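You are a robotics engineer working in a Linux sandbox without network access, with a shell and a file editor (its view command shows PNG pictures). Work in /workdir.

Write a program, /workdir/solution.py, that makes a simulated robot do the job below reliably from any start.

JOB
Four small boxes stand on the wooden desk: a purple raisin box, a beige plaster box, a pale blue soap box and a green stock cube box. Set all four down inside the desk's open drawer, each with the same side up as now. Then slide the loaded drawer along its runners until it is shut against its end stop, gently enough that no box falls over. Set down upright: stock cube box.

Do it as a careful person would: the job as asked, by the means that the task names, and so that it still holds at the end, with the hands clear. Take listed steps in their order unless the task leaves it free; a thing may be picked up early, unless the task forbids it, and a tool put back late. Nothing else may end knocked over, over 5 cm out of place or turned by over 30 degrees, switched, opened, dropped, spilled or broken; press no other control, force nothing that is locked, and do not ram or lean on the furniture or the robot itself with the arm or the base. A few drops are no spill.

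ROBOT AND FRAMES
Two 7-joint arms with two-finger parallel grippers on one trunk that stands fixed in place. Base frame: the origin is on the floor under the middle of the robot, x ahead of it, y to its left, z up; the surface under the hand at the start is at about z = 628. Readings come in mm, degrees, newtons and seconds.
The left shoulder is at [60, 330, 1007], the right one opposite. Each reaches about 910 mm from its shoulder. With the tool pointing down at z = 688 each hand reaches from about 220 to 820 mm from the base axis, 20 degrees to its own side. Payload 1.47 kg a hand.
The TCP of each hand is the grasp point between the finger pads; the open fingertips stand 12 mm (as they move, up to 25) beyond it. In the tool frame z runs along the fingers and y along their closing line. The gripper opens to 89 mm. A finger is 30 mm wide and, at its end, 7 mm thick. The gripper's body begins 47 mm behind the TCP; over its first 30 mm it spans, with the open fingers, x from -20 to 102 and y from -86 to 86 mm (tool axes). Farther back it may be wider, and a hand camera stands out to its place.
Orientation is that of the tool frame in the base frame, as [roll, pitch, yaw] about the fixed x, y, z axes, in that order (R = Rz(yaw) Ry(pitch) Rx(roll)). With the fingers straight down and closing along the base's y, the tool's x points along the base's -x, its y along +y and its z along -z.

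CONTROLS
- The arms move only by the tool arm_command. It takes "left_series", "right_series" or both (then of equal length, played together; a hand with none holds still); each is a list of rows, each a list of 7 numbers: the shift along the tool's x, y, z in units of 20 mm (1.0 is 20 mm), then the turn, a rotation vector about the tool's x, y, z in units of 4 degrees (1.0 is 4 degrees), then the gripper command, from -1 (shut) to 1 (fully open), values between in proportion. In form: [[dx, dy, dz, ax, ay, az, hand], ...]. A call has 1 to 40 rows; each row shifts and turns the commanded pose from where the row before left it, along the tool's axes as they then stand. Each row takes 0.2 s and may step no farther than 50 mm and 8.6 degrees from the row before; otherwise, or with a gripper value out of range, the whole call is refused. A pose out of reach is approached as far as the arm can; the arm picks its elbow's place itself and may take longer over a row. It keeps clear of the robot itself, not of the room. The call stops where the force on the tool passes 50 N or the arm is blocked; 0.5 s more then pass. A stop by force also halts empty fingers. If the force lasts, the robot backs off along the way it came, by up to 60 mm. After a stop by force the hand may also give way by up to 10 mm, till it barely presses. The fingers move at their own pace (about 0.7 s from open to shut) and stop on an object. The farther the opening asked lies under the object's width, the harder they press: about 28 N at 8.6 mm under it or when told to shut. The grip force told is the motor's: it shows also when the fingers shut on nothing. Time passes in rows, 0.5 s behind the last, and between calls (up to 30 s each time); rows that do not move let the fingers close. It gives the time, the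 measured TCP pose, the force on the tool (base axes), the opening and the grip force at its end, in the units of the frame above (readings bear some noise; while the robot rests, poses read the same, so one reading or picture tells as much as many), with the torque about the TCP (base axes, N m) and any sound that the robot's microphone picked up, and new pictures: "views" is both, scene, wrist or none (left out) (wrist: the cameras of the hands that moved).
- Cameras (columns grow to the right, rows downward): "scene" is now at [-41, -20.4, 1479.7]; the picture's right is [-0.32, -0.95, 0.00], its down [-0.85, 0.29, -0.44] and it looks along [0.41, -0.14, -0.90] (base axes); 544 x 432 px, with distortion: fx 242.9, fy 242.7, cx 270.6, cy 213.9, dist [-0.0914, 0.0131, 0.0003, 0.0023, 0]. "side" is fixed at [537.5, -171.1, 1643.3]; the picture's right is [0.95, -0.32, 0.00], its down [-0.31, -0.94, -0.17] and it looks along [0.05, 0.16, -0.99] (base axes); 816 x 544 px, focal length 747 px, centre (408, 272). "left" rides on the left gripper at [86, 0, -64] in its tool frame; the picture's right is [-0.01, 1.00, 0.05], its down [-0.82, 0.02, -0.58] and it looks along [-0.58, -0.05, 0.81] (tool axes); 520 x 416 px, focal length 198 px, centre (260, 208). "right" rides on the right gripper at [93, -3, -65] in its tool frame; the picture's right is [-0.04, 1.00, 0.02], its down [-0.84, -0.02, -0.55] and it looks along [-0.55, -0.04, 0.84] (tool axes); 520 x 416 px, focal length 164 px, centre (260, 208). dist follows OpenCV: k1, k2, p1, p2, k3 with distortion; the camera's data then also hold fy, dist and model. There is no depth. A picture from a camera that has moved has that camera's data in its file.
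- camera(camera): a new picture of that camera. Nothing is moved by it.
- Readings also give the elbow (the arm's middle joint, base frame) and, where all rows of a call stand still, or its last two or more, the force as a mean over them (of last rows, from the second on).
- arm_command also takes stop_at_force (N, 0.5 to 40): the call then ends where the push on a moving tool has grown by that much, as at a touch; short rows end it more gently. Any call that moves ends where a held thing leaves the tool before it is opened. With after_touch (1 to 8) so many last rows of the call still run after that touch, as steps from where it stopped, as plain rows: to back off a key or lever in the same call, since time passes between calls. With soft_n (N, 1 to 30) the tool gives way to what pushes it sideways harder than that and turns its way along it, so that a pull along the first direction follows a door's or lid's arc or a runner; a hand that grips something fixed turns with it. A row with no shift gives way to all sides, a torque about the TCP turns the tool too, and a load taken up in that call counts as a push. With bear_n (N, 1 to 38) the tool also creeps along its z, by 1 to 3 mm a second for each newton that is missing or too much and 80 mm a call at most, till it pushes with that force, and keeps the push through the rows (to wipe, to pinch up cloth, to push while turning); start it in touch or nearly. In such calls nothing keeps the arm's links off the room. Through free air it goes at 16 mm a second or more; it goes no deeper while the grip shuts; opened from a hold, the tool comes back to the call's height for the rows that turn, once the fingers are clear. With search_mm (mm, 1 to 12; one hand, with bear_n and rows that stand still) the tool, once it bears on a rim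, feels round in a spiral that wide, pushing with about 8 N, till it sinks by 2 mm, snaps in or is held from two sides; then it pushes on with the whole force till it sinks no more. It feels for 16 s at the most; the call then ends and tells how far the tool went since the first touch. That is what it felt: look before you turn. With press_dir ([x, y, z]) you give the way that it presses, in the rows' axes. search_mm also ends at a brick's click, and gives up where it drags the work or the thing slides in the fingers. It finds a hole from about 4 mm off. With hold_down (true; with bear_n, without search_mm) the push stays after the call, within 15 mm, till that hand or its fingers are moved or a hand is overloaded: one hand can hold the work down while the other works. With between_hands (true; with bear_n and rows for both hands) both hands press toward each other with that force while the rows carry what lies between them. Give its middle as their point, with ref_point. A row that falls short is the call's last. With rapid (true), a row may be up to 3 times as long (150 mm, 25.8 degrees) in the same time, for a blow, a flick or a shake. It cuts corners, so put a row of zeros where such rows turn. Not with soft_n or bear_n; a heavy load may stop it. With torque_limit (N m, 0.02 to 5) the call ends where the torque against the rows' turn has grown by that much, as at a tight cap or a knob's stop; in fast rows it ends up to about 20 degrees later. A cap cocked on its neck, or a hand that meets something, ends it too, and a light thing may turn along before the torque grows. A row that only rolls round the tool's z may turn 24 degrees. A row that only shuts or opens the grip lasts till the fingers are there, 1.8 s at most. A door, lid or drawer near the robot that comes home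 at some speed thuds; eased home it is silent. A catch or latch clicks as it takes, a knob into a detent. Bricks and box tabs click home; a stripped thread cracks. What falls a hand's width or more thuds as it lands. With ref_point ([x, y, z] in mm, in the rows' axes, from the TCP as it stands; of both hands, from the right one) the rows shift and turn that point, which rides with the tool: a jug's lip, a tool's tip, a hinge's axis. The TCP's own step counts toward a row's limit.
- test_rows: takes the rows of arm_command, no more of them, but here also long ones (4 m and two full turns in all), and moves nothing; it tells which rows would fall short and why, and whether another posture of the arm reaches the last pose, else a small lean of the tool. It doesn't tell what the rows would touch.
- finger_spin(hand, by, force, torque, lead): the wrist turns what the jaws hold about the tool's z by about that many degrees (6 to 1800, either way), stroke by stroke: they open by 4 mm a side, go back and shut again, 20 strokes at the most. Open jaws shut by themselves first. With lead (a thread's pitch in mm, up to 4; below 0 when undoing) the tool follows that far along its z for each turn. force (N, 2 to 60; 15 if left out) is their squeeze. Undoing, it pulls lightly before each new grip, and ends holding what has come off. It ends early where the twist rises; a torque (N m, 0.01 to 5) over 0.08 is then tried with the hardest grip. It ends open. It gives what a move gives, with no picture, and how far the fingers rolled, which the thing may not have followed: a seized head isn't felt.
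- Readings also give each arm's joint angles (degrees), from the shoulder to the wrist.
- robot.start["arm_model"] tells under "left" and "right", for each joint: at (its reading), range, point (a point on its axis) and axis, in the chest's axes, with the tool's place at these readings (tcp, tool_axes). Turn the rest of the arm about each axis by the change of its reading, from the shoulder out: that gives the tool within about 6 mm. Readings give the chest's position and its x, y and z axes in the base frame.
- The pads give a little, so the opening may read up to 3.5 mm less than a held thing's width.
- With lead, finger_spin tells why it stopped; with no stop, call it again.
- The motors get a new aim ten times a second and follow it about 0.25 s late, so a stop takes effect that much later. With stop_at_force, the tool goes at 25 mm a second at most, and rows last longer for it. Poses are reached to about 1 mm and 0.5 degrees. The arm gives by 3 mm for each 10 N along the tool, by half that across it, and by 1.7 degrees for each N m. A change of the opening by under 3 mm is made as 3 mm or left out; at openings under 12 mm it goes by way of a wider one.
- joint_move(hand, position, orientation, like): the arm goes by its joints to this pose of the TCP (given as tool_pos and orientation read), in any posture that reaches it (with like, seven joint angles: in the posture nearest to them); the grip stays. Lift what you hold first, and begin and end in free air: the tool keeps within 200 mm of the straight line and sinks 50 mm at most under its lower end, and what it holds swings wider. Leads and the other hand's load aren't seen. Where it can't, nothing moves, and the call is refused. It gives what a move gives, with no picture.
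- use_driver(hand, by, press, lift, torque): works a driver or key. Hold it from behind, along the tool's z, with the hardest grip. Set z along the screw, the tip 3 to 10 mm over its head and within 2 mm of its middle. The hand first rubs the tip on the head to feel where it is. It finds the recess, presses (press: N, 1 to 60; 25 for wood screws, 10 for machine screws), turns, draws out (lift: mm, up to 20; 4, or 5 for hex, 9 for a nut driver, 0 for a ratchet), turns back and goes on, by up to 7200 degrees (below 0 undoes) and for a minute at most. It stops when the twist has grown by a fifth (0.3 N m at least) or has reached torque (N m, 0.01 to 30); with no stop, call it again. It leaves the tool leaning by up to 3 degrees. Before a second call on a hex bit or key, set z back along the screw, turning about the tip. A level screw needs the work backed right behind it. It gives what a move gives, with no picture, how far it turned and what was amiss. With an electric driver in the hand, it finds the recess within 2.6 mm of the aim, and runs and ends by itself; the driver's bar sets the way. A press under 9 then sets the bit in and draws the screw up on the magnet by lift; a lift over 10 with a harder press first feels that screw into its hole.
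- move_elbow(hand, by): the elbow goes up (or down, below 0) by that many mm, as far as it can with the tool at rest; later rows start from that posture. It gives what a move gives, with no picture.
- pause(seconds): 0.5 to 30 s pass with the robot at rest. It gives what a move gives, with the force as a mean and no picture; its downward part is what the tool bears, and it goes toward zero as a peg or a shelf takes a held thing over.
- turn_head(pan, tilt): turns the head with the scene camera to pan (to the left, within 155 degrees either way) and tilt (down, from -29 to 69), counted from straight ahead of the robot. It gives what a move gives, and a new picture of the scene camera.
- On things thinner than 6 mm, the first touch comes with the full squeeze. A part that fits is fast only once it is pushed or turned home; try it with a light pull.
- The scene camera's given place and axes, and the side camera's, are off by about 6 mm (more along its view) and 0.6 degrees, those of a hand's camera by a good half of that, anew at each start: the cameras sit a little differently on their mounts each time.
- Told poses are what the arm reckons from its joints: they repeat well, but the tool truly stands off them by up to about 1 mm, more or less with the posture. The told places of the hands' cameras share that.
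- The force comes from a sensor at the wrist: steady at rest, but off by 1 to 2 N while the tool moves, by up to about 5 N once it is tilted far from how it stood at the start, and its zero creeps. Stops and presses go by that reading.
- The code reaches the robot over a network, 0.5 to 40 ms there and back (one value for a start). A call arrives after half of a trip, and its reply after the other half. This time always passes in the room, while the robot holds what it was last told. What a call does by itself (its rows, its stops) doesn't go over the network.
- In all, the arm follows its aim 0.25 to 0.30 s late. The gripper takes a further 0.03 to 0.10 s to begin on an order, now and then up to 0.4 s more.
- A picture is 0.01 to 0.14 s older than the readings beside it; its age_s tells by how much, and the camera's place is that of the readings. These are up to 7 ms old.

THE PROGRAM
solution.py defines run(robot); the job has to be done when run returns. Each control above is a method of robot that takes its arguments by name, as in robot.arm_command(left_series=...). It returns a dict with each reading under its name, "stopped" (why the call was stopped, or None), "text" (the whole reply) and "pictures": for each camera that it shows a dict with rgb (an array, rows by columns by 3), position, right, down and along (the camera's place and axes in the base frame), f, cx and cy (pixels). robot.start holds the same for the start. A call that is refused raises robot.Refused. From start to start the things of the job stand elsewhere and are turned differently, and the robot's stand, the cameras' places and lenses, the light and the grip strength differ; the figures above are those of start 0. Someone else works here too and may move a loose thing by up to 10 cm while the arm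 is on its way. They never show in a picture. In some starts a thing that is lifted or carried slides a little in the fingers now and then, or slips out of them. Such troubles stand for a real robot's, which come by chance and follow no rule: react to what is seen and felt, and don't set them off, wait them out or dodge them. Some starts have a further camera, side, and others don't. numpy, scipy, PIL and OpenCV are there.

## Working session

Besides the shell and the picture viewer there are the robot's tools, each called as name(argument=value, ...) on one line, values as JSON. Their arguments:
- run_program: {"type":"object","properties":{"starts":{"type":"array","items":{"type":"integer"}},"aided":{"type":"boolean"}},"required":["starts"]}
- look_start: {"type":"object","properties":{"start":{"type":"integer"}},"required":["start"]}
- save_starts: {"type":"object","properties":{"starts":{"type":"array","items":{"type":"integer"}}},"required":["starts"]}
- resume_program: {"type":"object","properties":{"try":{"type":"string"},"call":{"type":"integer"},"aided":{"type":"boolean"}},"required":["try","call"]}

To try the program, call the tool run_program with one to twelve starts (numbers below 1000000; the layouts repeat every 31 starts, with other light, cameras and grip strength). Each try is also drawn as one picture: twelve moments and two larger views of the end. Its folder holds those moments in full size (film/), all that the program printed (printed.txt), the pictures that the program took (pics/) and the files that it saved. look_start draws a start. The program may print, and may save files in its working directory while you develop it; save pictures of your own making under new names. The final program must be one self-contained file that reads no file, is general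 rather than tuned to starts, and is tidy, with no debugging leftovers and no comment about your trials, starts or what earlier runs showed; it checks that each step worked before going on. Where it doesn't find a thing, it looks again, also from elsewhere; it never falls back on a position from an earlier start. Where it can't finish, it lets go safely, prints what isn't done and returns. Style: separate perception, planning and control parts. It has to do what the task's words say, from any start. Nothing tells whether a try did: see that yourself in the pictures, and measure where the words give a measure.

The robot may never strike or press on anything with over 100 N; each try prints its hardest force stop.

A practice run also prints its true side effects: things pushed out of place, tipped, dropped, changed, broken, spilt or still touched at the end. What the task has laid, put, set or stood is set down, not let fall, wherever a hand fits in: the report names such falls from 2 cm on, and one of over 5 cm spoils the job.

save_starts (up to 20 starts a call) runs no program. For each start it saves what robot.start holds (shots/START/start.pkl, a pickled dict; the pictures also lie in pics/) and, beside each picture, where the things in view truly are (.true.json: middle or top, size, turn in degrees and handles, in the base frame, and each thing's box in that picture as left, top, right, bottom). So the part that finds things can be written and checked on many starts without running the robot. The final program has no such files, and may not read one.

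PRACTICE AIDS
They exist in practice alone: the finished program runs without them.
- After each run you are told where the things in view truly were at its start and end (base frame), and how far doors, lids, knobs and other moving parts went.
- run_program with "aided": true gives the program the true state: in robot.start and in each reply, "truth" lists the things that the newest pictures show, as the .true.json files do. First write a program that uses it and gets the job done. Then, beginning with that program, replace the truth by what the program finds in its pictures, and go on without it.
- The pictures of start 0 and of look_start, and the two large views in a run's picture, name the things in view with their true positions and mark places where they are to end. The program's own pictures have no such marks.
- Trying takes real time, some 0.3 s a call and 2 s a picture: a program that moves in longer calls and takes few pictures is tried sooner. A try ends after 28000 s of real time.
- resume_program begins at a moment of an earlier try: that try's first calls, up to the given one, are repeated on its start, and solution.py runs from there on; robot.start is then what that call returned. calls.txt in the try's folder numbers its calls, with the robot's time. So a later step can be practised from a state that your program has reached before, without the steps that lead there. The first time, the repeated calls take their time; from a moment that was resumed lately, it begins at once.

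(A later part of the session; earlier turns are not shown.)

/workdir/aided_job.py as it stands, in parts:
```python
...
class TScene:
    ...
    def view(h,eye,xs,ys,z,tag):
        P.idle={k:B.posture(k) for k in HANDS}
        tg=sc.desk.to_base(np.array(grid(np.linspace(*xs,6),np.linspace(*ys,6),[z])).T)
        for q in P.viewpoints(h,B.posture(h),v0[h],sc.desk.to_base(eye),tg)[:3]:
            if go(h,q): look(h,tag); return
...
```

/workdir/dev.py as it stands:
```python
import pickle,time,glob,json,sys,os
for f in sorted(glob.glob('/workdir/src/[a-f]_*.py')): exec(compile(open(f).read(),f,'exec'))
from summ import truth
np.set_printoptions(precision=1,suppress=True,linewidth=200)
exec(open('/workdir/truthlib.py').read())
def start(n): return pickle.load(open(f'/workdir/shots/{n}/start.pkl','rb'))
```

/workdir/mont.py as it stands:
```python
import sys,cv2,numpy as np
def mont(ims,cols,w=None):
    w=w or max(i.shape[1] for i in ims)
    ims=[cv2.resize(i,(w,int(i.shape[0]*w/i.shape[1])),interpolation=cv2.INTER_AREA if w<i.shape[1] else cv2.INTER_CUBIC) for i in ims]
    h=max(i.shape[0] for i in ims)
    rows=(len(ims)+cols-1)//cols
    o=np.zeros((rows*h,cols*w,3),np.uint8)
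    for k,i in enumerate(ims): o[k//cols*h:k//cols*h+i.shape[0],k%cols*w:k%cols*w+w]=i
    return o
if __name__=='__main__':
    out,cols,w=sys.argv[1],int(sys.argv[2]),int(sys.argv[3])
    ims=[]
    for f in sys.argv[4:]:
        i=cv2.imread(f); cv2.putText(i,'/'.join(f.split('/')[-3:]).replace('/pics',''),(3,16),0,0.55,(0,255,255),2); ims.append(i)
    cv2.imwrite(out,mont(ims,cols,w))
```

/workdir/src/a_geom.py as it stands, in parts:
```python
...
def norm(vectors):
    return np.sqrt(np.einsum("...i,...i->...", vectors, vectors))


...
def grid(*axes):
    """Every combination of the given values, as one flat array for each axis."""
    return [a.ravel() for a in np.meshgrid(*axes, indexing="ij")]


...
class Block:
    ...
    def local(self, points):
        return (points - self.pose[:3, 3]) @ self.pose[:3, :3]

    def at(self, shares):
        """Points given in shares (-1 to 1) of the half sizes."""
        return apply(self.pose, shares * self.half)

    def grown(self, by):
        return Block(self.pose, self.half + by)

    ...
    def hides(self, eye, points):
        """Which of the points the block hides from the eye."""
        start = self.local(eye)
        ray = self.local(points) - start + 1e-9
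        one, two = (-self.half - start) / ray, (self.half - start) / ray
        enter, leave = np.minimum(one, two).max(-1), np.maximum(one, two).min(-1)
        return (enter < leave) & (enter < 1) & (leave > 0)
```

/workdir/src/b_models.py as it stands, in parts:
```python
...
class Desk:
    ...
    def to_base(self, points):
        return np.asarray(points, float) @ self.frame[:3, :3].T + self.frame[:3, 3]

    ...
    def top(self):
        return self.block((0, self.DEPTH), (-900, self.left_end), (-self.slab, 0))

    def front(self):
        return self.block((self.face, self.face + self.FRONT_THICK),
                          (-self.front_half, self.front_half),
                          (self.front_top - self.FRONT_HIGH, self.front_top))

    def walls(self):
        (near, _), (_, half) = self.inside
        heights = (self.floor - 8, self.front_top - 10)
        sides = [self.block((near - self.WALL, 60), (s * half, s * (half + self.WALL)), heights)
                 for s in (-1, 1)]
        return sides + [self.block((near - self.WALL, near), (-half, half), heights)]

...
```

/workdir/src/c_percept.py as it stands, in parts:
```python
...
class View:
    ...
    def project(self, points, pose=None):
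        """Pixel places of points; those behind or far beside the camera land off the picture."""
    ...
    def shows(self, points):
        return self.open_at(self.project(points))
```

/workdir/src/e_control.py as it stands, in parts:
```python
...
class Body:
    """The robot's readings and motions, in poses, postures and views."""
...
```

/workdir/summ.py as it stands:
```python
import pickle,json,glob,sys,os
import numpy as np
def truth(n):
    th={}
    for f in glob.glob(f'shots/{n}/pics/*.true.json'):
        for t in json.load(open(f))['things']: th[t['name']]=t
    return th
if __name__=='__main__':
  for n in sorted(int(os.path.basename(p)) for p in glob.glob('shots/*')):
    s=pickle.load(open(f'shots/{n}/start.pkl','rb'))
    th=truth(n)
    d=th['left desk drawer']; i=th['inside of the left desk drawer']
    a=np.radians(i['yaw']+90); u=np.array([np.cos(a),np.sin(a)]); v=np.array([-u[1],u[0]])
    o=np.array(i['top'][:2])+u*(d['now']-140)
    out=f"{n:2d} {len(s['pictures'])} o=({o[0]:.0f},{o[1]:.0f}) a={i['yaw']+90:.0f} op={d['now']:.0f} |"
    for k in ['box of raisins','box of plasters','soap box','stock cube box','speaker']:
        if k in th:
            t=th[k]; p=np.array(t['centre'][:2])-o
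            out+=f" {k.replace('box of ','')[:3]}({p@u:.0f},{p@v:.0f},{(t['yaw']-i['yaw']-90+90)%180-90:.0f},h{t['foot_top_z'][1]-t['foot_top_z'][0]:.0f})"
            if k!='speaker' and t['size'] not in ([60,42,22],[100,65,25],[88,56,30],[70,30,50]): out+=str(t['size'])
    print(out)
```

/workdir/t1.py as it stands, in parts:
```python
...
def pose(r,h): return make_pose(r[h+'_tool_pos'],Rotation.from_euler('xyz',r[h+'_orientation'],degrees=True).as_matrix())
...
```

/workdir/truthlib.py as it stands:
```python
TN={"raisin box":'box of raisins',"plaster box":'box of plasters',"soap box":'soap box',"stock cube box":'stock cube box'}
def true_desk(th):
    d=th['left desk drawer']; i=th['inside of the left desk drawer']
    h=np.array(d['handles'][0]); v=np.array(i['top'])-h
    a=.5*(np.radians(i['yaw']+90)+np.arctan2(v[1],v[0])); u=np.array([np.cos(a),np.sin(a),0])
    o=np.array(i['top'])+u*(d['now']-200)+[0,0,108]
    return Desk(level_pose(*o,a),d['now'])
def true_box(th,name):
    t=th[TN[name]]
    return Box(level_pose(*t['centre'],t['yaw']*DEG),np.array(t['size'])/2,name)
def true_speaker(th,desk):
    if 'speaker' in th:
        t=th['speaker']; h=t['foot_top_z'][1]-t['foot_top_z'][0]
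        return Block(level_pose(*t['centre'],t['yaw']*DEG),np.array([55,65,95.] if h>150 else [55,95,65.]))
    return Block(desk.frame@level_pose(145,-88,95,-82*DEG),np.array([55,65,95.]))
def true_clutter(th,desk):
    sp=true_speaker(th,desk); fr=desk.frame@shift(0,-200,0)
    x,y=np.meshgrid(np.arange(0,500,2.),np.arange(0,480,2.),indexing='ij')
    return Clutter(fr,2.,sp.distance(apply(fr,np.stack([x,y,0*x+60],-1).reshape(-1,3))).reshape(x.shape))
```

View /workdir/v/m.png

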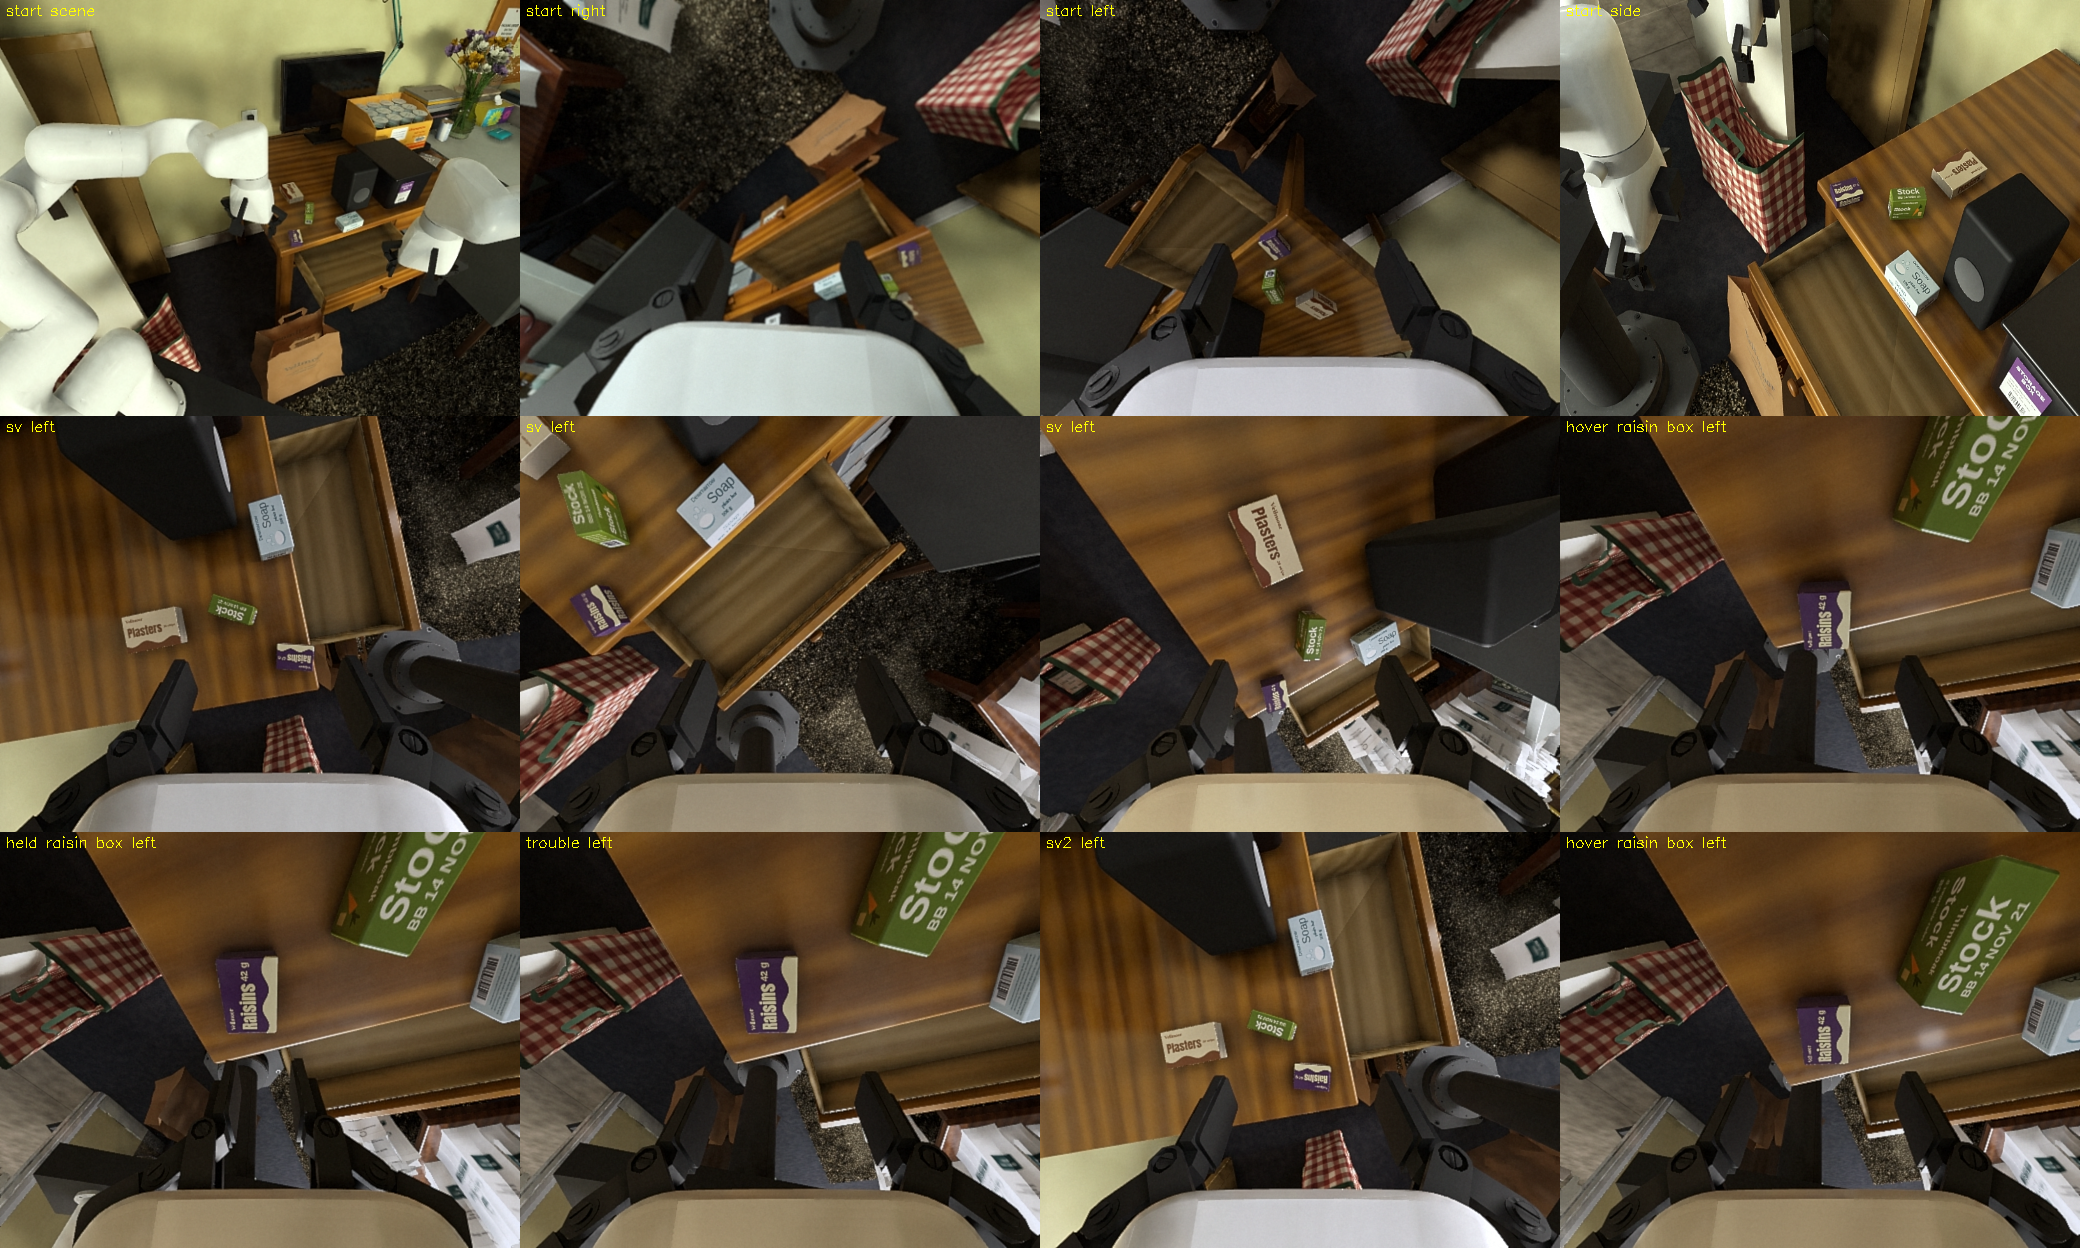

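```bash
cd /workdir && cat >> dev.py <<'E'
from types import SimpleNamespace as NS
from mont import mont
LOGS={int(p.split('start')[1].split('/')[0]):p for p in sorted(glob.glob('/workdir/runs/00[4-9]_*/log.pkl'))}
def body(n): return Body(NS(start=start(n)))
def start_views(n,side=False):
    B=body(n); return B,[B.view(c,p) for c,p in B.robot.start['pictures'].items() if side or c!='side']
def load(n,tags=None):
    L=pickle.load(open(LOGS[n] if n in LOGS else n,'rb'))
    st=dict(L[0][3]); st['pictures']={l[1]:l[2] for l in L if l[0]=='start'}
    B=Body(NS(start=st)); out=[]
    for tag,c,p,r,th in L:
        if tags and tag.split()[0] not in tags: continue
        B.reading.update(r); v=B.view(c,p); v.tag=tag; v.th=th; out.append(v)
    return B,out
def bgr(v): return np.ascontiguousarray(v.rgb[...,::-1].astype(np.uint8))
E
cat > t5.py <<'E'
from dev import *
import matplotlib; matplotlib.use('Agg'); import matplotlib.pyplot as plt
fig,ax=plt.subplots(3,4,figsize=(20,14)); ax=ax.ravel()
for a,n in zip(ax,LOGS):
    B,vs=load(n,['sv']); th=vs[-1].th; d=true_desk(th); bx={k:true_box(th,k) for k in TN}; sp=true_speaker(th,d)
    rng=np.random.default_rng(0)
    for v in vs:
        im=cv2.GaussianBlur(v.rgb,(0,0),.8)
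        def samp(P,c,excl=()):
            ok=v.shows(P)
            for b in excl: ok&=~b.grown(8).hides(v.eye,P)
            px=v.project(P[ok]).round().astype(int); col=im[px[:,1],px[:,0]]+8
            a.plot(np.log(col[:,0]/col[:,1]),np.log(col[:,1]/col[:,2]),'.',ms=2,color=c)
        samp(d.to_base(rng.uniform([10,-50,0],[400,270,0],(400,3))),'orange',list(bx.values())+[sp])
        samp(d.to_base(rng.uniform([d.face+40,-180,-108],[0,180,-108],(300,3))),'brown',list(bx.values())+[sp,d.top(),d.front()])
        for (k,b),c in zip(bx.items(),['purple','k','c','g']):
            samp(b.at(rng.uniform([-.85,-.8,1],[.85,.8,1],(200,3))),c,[sp])
    a.set_title(str(n)); a.set_xlim(-.6,1); a.set_ylim(-1.2,1.6); a.grid()
plt.tight_layout(); plt.savefig('v/m.png',dpi=80)
E
python3 t5.py
```

```text
Traceback (most recent call last):
  File "/workdir/t5.py", line 2, in <module>
    import matplotlib; matplotlib.use('Agg'); import matplotlib.pyplot as plt
    ^^^^^^^^^^^^^^^^^
ModuleNotFoundError: No module named 'matplotlib'
```

View /workdir/v/m.png

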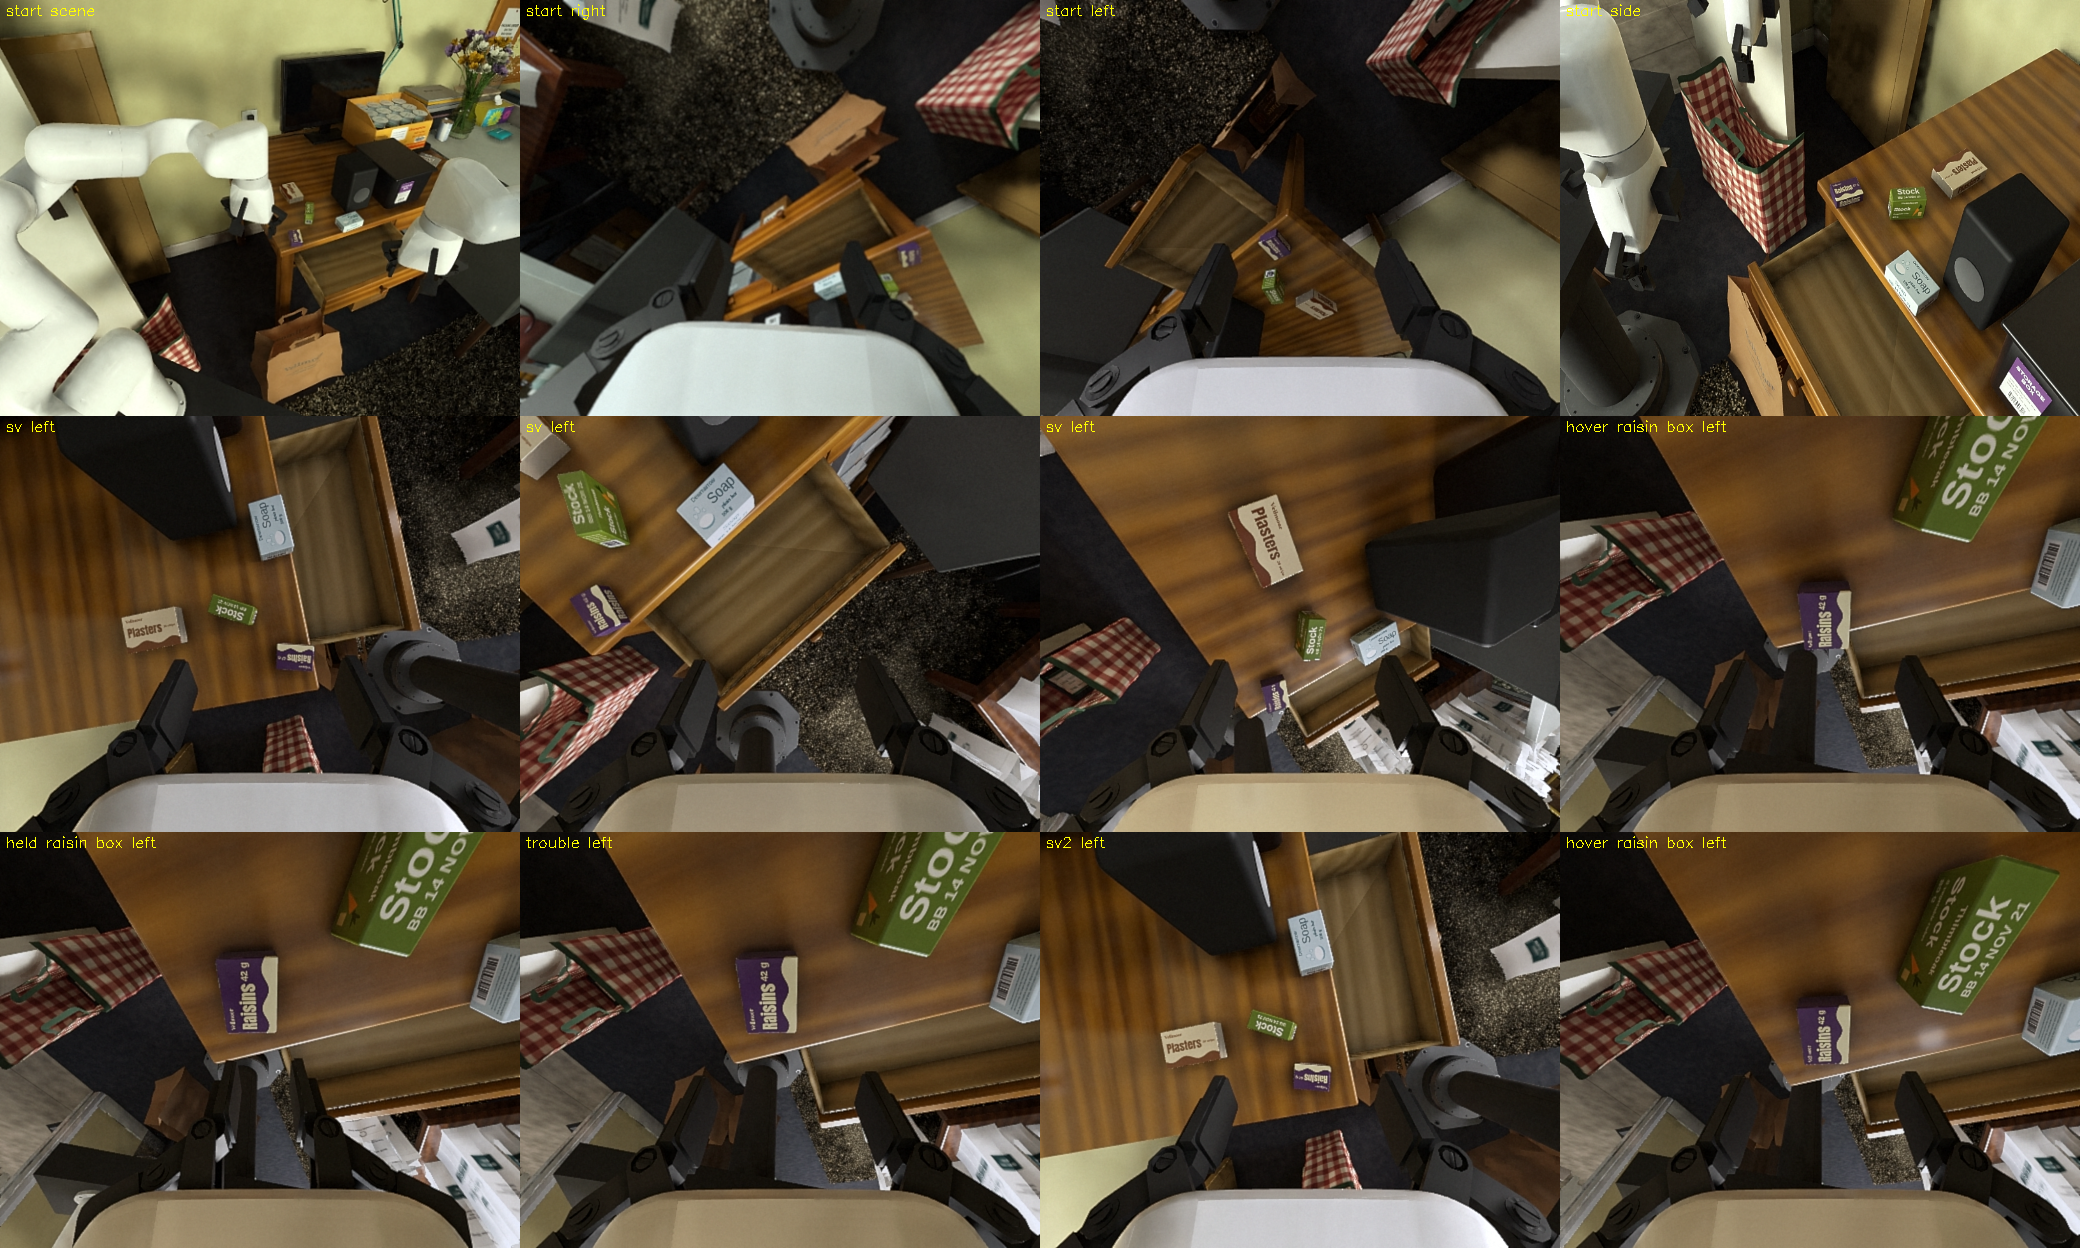

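```bash
cd /workdir && cat > t5.py <<'E'
from dev import *
outs=[];pics=[]
for n in list(LOGS)[:12]:
    B,vs=load(n,['sv']); th=vs[-1].th; d=true_desk(th); bx={k:true_box(th,k) for k in TN}; sp=true_speaker(th,d)
    rng=np.random.default_rng(0); o=np.full((400,400,3),255,np.uint8)
    f=lambda u,v:(int((u+.6)/1.6*400),int((1.6-v)/2.8*400))
    for u in np.arange(-.4,1,.2): cv2.line(o,f(u,-2),f(u,2),(120,)*3 if abs(u)<.01 else (225,)*3)
    for u in np.arange(-1.2,1.6,.4): cv2.line(o,f(-1,u),f(2,u),(120,)*3 if abs(u)<.01 else (225,)*3)
    for v in vs:
        im=cv2.GaussianBlur(v.rgb,(0,0),.8)
        def samp(P,c,excl=()):
            ok=v.shows(P)
            for b in excl: ok&=~b.grown(8).hides(v.eye,P)
            px=v.project(P[ok]).round().astype(int); col=im[px[:,1],px[:,0]]+8
            for a,b in zip(np.log(col[:,0]/col[:,1]),np.log(col[:,1]/col[:,2])): cv2.circle(o,f(a,b),0,c,-1)
        samp(d.to_base(rng.uniform([10,-50,0],[400,270,0],(900,3))),(0,165,255),list(bx.values())+[sp])
        samp(d.to_base(rng.uniform([d.face+40,-180,-108],[0,180,-108],(600,3))),(0,0,255),list(bx.values())+[sp,d.top(),d.front()])
        for (k,b),c in zip(bx.items(),[(200,0,160),(0,0,0),(255,130,0),(0,160,0)]):
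            samp(b.at(rng.uniform([-.85,-.8,1],[.85,.8,1],(400,3))),c,[sp])
    cv2.putText(o,str(n),(5,15),0,.5,(0,0,0)); cv2.rectangle(o,(0,0),(399,399),0); outs.append(o); pics.append(bgr(vs[0]))
cv2.imwrite('v/m.png',mont(outs,4)); cv2.imwrite('v/m2.png',mont(pics,4,440))
E
python3 t5.py
```

```text
(no output)
```

View /workdir/v/m.png

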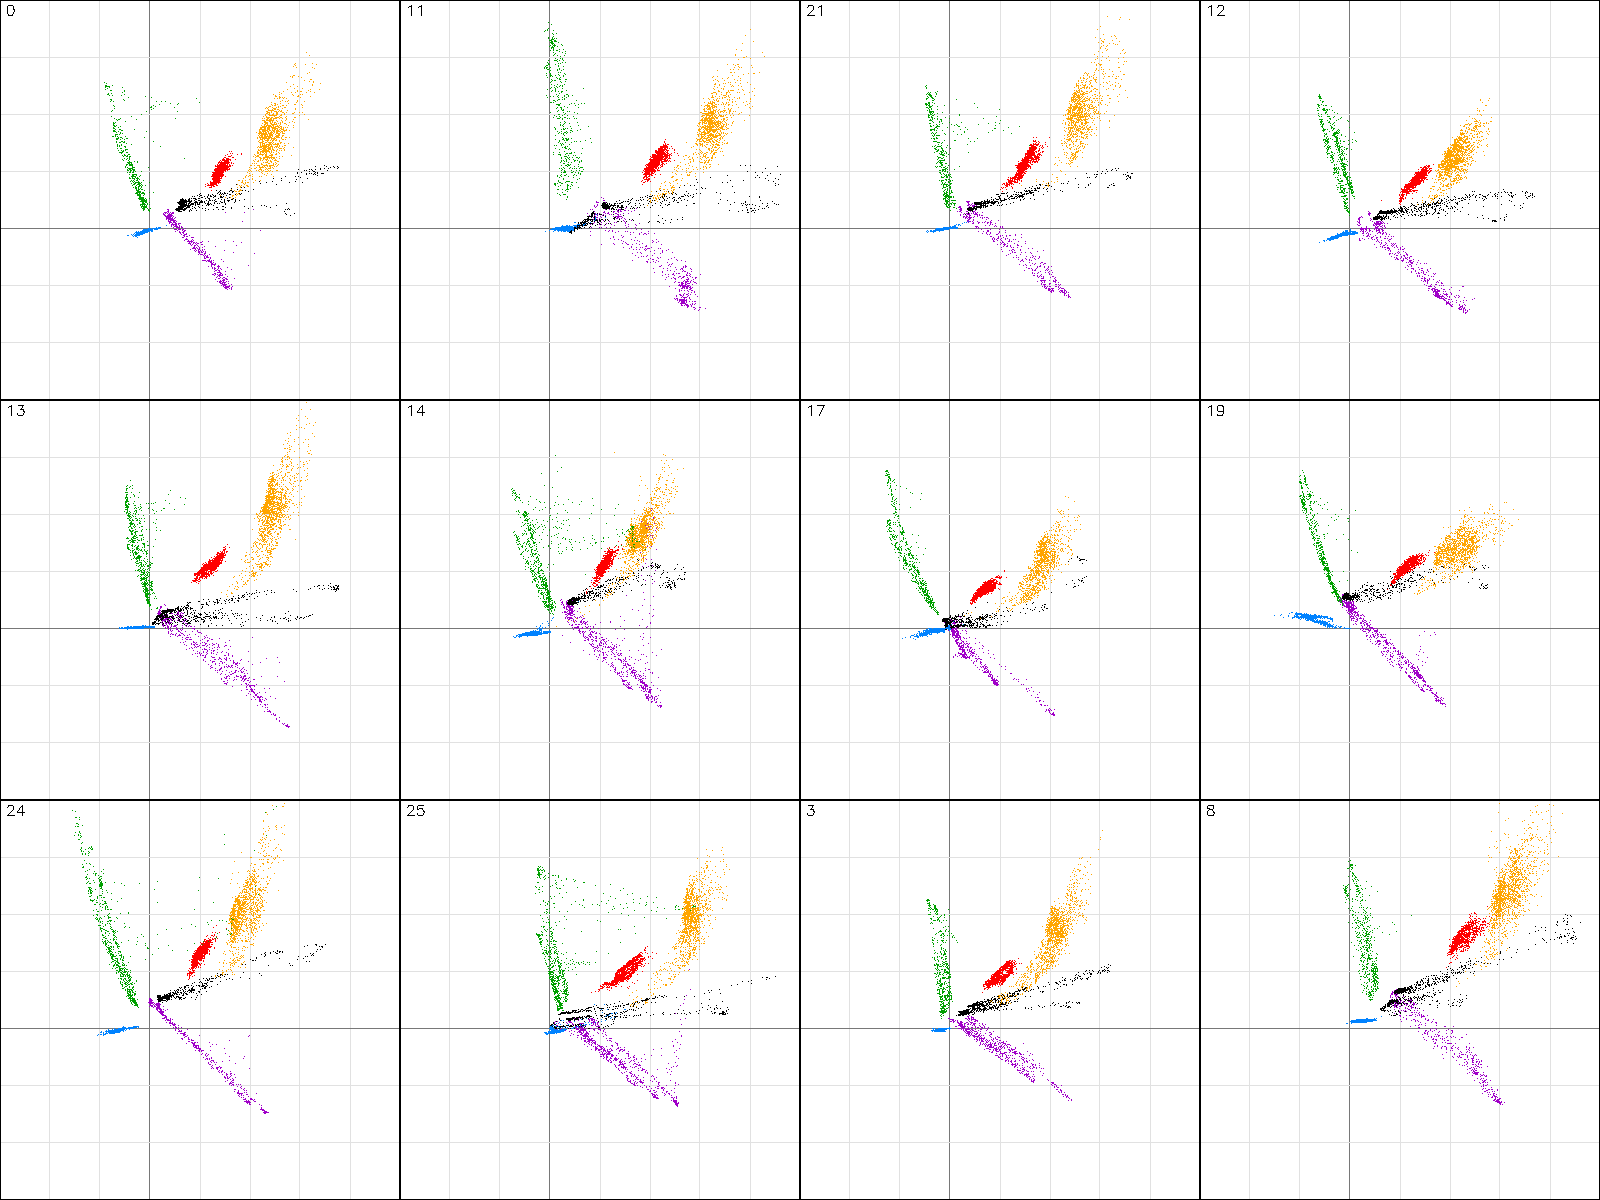

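View /workdir/v/m2.png

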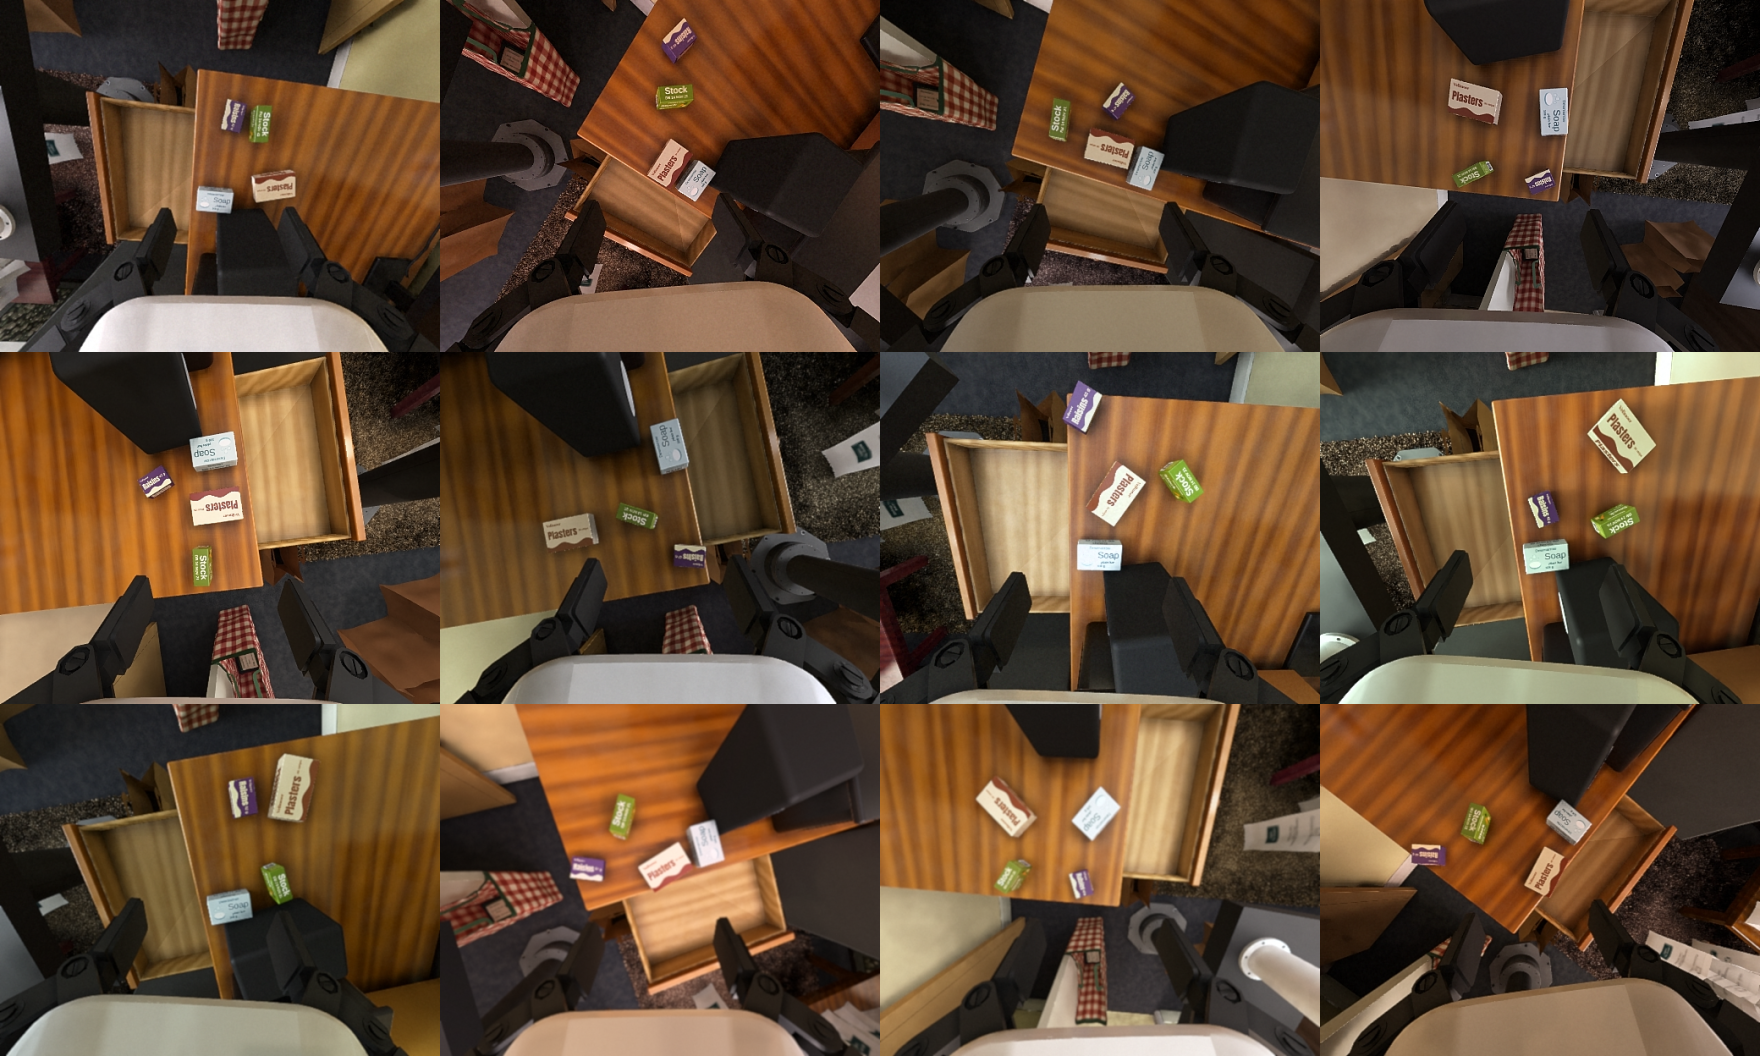

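```bash
cd /workdir && cat > t6.py <<'E'
from dev import *
np.set_printoptions(precision=2)
rng=np.random.default_rng(0); D={k:[] for k in list(TN)+['desk','drawer','dark']}; refs=[]
def tones(rgb):
    l=np.log(cv2.GaussianBlur(rgb,(0,0),.7)+8); return np.dstack([l[...,0]-l[...,1],l[...,1]-l[...,2],l.mean(-1)])
for n in LOGS:
    B,vs=load(n,['sv','hover','placed','check']); d=true_desk(vs[2].th); sp=true_speaker(vs[2].th,d)
    for v in vs:
        if n in(3,9,12) and 'plaster' in v.tag: continue
        bx={k:true_box(v.th,k) for k in TN}; T=tones(v.rgb)
        def samp(P,excl=()):
            ok=v.shows(P)
            for b in excl: ok&=~b.hides(v.eye,P)
            px=v.project(P[ok]).round().astype(int); return T[px[:,1],px[:,0]]
        allb=[b.grown(6) for b in bx.values()]+[sp.grown(6)]
        w=samp(d.to_base(rng.uniform([10,-50,0],[400,270,0],(900,3))),allb)
        dr=samp(d.to_base(rng.uniform([d.face+32,-190,-108],[0,190,-108],(600,3))),allb+[d.top().grown(4),d.front().grown(4)])
        refs.append((n,v.tag,v.camera,len(w),np.median(w,0) if len(w) else None,len(dr),np.median(dr,0) if len(dr) else None))
        if len(w)<60: continue
        ref=np.median(w,0)*[1,0,1]
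        D['desk'].append(w-ref); D['drawer'].append(dr-ref)
        for k,b in list(bx.items())+[('dark',sp)]:
            S=[]
            for ax in range(3):
                for s in (-1,1):
                    p=rng.uniform(-1,1,(200,3))*(1-4/b.half); p[:,ax]=s; c=np.zeros(3); c[ax]=s
                    r=v.eye-b.at(c[None])[0]; cs=s*b.pose[:3,ax]@r/norm(r)
                    if cs>.25: S.append(p[:int(200*cs*b.half.min()/b.half[ax])])
            if S: D[k].append(samp(b.at(np.vstack(S)),[o.grown(5) for o in list(bx.values())+[sp] if o is not b]+([d.top().grown(5),d.front().grown(5)]+[x.grown(3) for x in d.walls()] if d.local(b.pose[:3,3])[2]<0 else []))-ref)
D={k:np.vstack(v) for k,v in D.items()}; pickle.dump(D,open('v/col.pkl','wb'))
for r in refs:
    if r[0] in (14,13): print(*r)
o=np.full((800,1600,3),255,np.uint8)
for k,c in zip(['desk','drawer','dark']+list(TN),[(0,165,255),(0,0,255),(150,150,150),(200,0,160),(0,0,0),(255,130,0),(0,160,0)]):
    x=D[k][rng.permutation(len(D[k]))[:9000]]
    for a,b,l in x:
        cv2.circle(o,(int((a+.9)/1.4*800),int((1.6-b)/2.6*800)),0,c); cv2.circle(o,(800+int((a+.9)/1.4*800),int((1.8-l)/3.8*800)),0,c)
for u in np.arange(-.8,.5,.2):
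    for x0 in (0,800): cv2.putText(o,'%.1f'%u,(x0+int((u+.9)/1.4*800)-10,795),0,.4,0)
for u in np.arange(-.8,1.6,.2): cv2.putText(o,'%.1f'%u,(0,int((1.6-u)/2.6*800)+4),0,.4,0)
for u in np.arange(-2,1.8,.5): cv2.putText(o,'%.1f'%u,(800,int((1.8-u)/3.8*800)+4),0,.4,0)
cv2.imwrite('v/m.png',o)
E
python3 t6.py
```

```text
13 sv left 635 [0.5  0.87 4.58] 525 [0.25 0.42 5.05]
13 sv left 440 [0.49 0.86 4.53] 600 [0.26 0.46 4.99]
13 sv left 663 [0.47 0.72 4.68] 267 [0.22 0.4  5.12]
13 hover plaster box left 258 [0.46 0.59 4.61] 155 [0.24 0.39 5.07]
13 placed plaster box left 0 None 531 [0.27 0.46 4.93]
13 hover soap box left 492 [0.47 0.78 4.64] 271 [0.27 0.47 5.  ]
13 placed soap box left 236 [0.41 0.68 4.7 ] 202 [0.28 0.51 4.93]
13 hover stock cube box left 543 [0.46 0.54 4.74] 159 [0.25 0.43 4.99]
13 placed stock cube box left 0 None 377 [0.26 0.45 4.93]
13 hover raisin box left 340 [0.48 0.78 4.52] 50 [0.22 0.4  5.07]
13 placed raisin box left 0 None 124 [0.28 0.48 4.83]
13 check left 356 [0.5  0.9  4.62] 360 [0.26 0.45 4.95]
14 sv left 643 [0.38 0.69 4.1 ] 517 [0.22 0.43 4.22]
14 sv left 257 [0.33 0.64 4.27] 600 [0.22 0.47 4.29]
14 sv left 665 [0.36 0.62 4.32] 143 [0.2  0.35 4.49]
14 hover raisin box left 149 [0.37 0.63 4.19] 188 [0.21 0.4  4.32]
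14 hover raisin box left 164 [0.37 0.56 4.19] 87 [0.22 0.44 4.27]
14 placed raisin box left 55 [0.18 0.35 4.77] 473 [0.23 0.49 4.26]
14 hover stock cube box left 514 [0.37 0.63 4.34] 85 [0.25 0.47 4.3 ]
14 placed stock cube box left 102 [0.38 0.65 4.17] 427 [0.21 0.42 4.31]
14 hover soap box left 179 [0.36 0.65 4.41] 363 [0.21 0.43 4.41]
14 placed soap box left 129 [0.38 0.73 4.19] 359 [0.22 0.43 4.27]
14 hover plaster box left 394 [0.36 0.64 4.29] 0 None
14 placed plaster box left 43 [0.32 0.6  4.45] 273 [0.22 0.46 4.27]
14 check left 246 [0.34 0.67 4.29] 316 [0.22 0.47 4.14]
```

View /workdir/v/m.png

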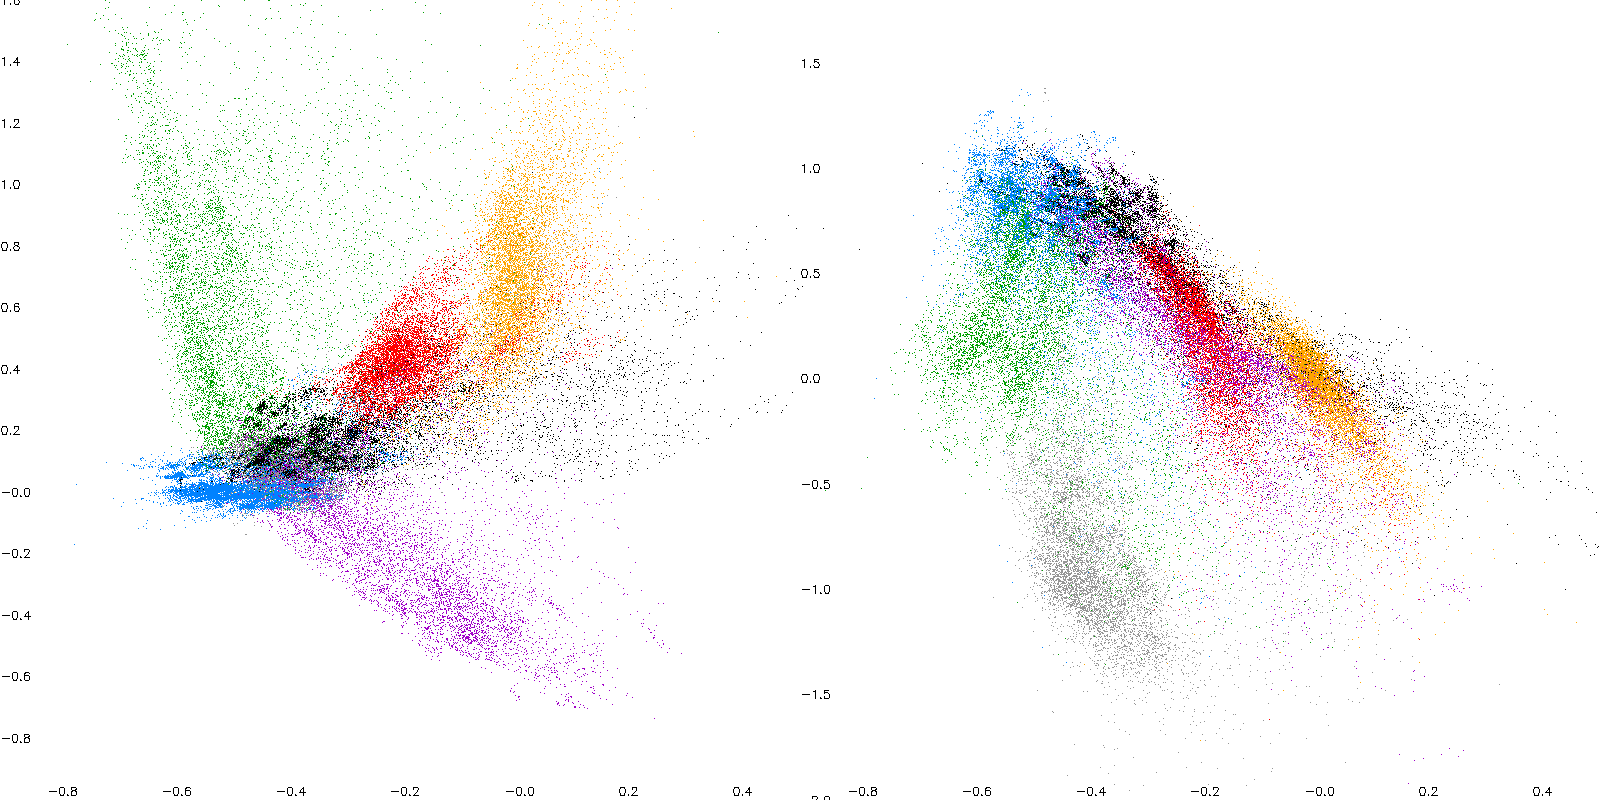

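```bash
cd /workdir && sed -i 's/        if len(w)<60: continue/        if len(w)+len(dr)<100: continue/; s/        ref=np.median(w,0)\*\[1,0,1\]/        ref=np.median(np.vstack([w-[.48,.68,0],dr-[.28,.43,.25]]),0)*[1,.5,1]/' t6.py && python3 t6.py >/dev/null && cat > t7.py <<'E'
import pickle,numpy as np
from scipy.optimize import minimize
D=pickle.load(open('v/col.pkl','rb')); rng=np.random.default_rng(0)
def lik(x,a,b,s):
    d=(b-a)/s; y=(x-a)/s; t=np.clip(y@d/(d@d),0,1); r=((y-t[:,None]*d)**2).sum(1)
    return (1+r/6)**-4.5/(s.prod()*(2.35+np.sqrt(d@d)))
I={'desk':[((.4,.3,.3),(.48,.7,0)),((.48,.7,0),(.6,1.4,-.6))],'drawer':[((.21,.3,.5),(.36,.6,-.1))],'dark':[((0,0,-.5),(.1,0,-1.4))],
'raisin box':[((.08,.12,.8),(.5,-.55,-.3)),((.2,.2,.1),(.5,-.3,-.8))],'plaster box':[((.08,.14,.85),(.15,.2,.3)),((.08,.14,.85),(.76,.35,-.25))],
'soap box':[((0,0,.85),(-.05,0,.5)),((0,0,.5),(.1,.1,-.1))],'stock cube box':[((0,.15,.8),(-.14,1.1,0)),((.05,.3,.2),(.05,1.2,-.6))]}
for k,i in I.items():
    x=D[k][rng.permutation(len(D[k]))[:4000]]
    p0=np.array([np.r_[a,b,np.log([.05,.07,.2])] for a,b in i])
    f=lambda p:-np.log(np.mean([lik(x,r[:3],r[3:6],np.exp(r[6:])) for r in p.reshape(-1,9)],0)+.1).mean()
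    r=minimize(f,p0.ravel(),method='L-BFGS-B',options=dict(maxiter=80))
    for q in r.x.reshape(-1,9): print(k,q[:3].round(2),q[3:6].round(2),np.exp(q[6:]).round(3))
E
python3 t7.py
```

```text
desk [0.3  0.29 0.46] [ 0.62  0.99 -0.47] [0.029 0.145 0.107]
desk [0.44 0.65 0.16] [ 0.53  0.81 -0.15] [0.015 0.145 0.073]
drawer [0.24 0.37 0.43] [0.32 0.5  0.06] [0.015 0.045 0.097]
dark [ 0.03  0.01 -0.54] [ 0.15  0.15 -1.22] [0.043 0.065 0.21 ]
raisin box [0.07 0.12 0.85] [ 0.17 -0.07  0.39] [0.042 0.078 0.095]
raisin box [ 0.24 -0.17  0.19] [ 0.47 -0.5  -0.14] [0.039 0.104 0.126]
plaster box [0.06 0.09 0.82] [0.16 0.19 0.82] [0.035 0.023 0.124]
plaster box [0.   0.12 0.9 ] [ 0.62  0.35 -0.22] [0.068 0.097 0.078]
soap box [-0.07 -0.05  0.94] [ 0.01 -0.    0.83] [0.03  0.017 0.132]
soap box [-0.04  0.03  0.77] [0.06 0.07 0.59] [0.05  0.054 0.216]
stock cube box [-0.01  0.19  0.67] [-0.12  1.11 -0.09] [0.047 0.074 0.107]
stock cube box [-0.03  0.15  0.94] [ 0.14  1.05 -0.71] [0.088 0.174 0.1  ]
```

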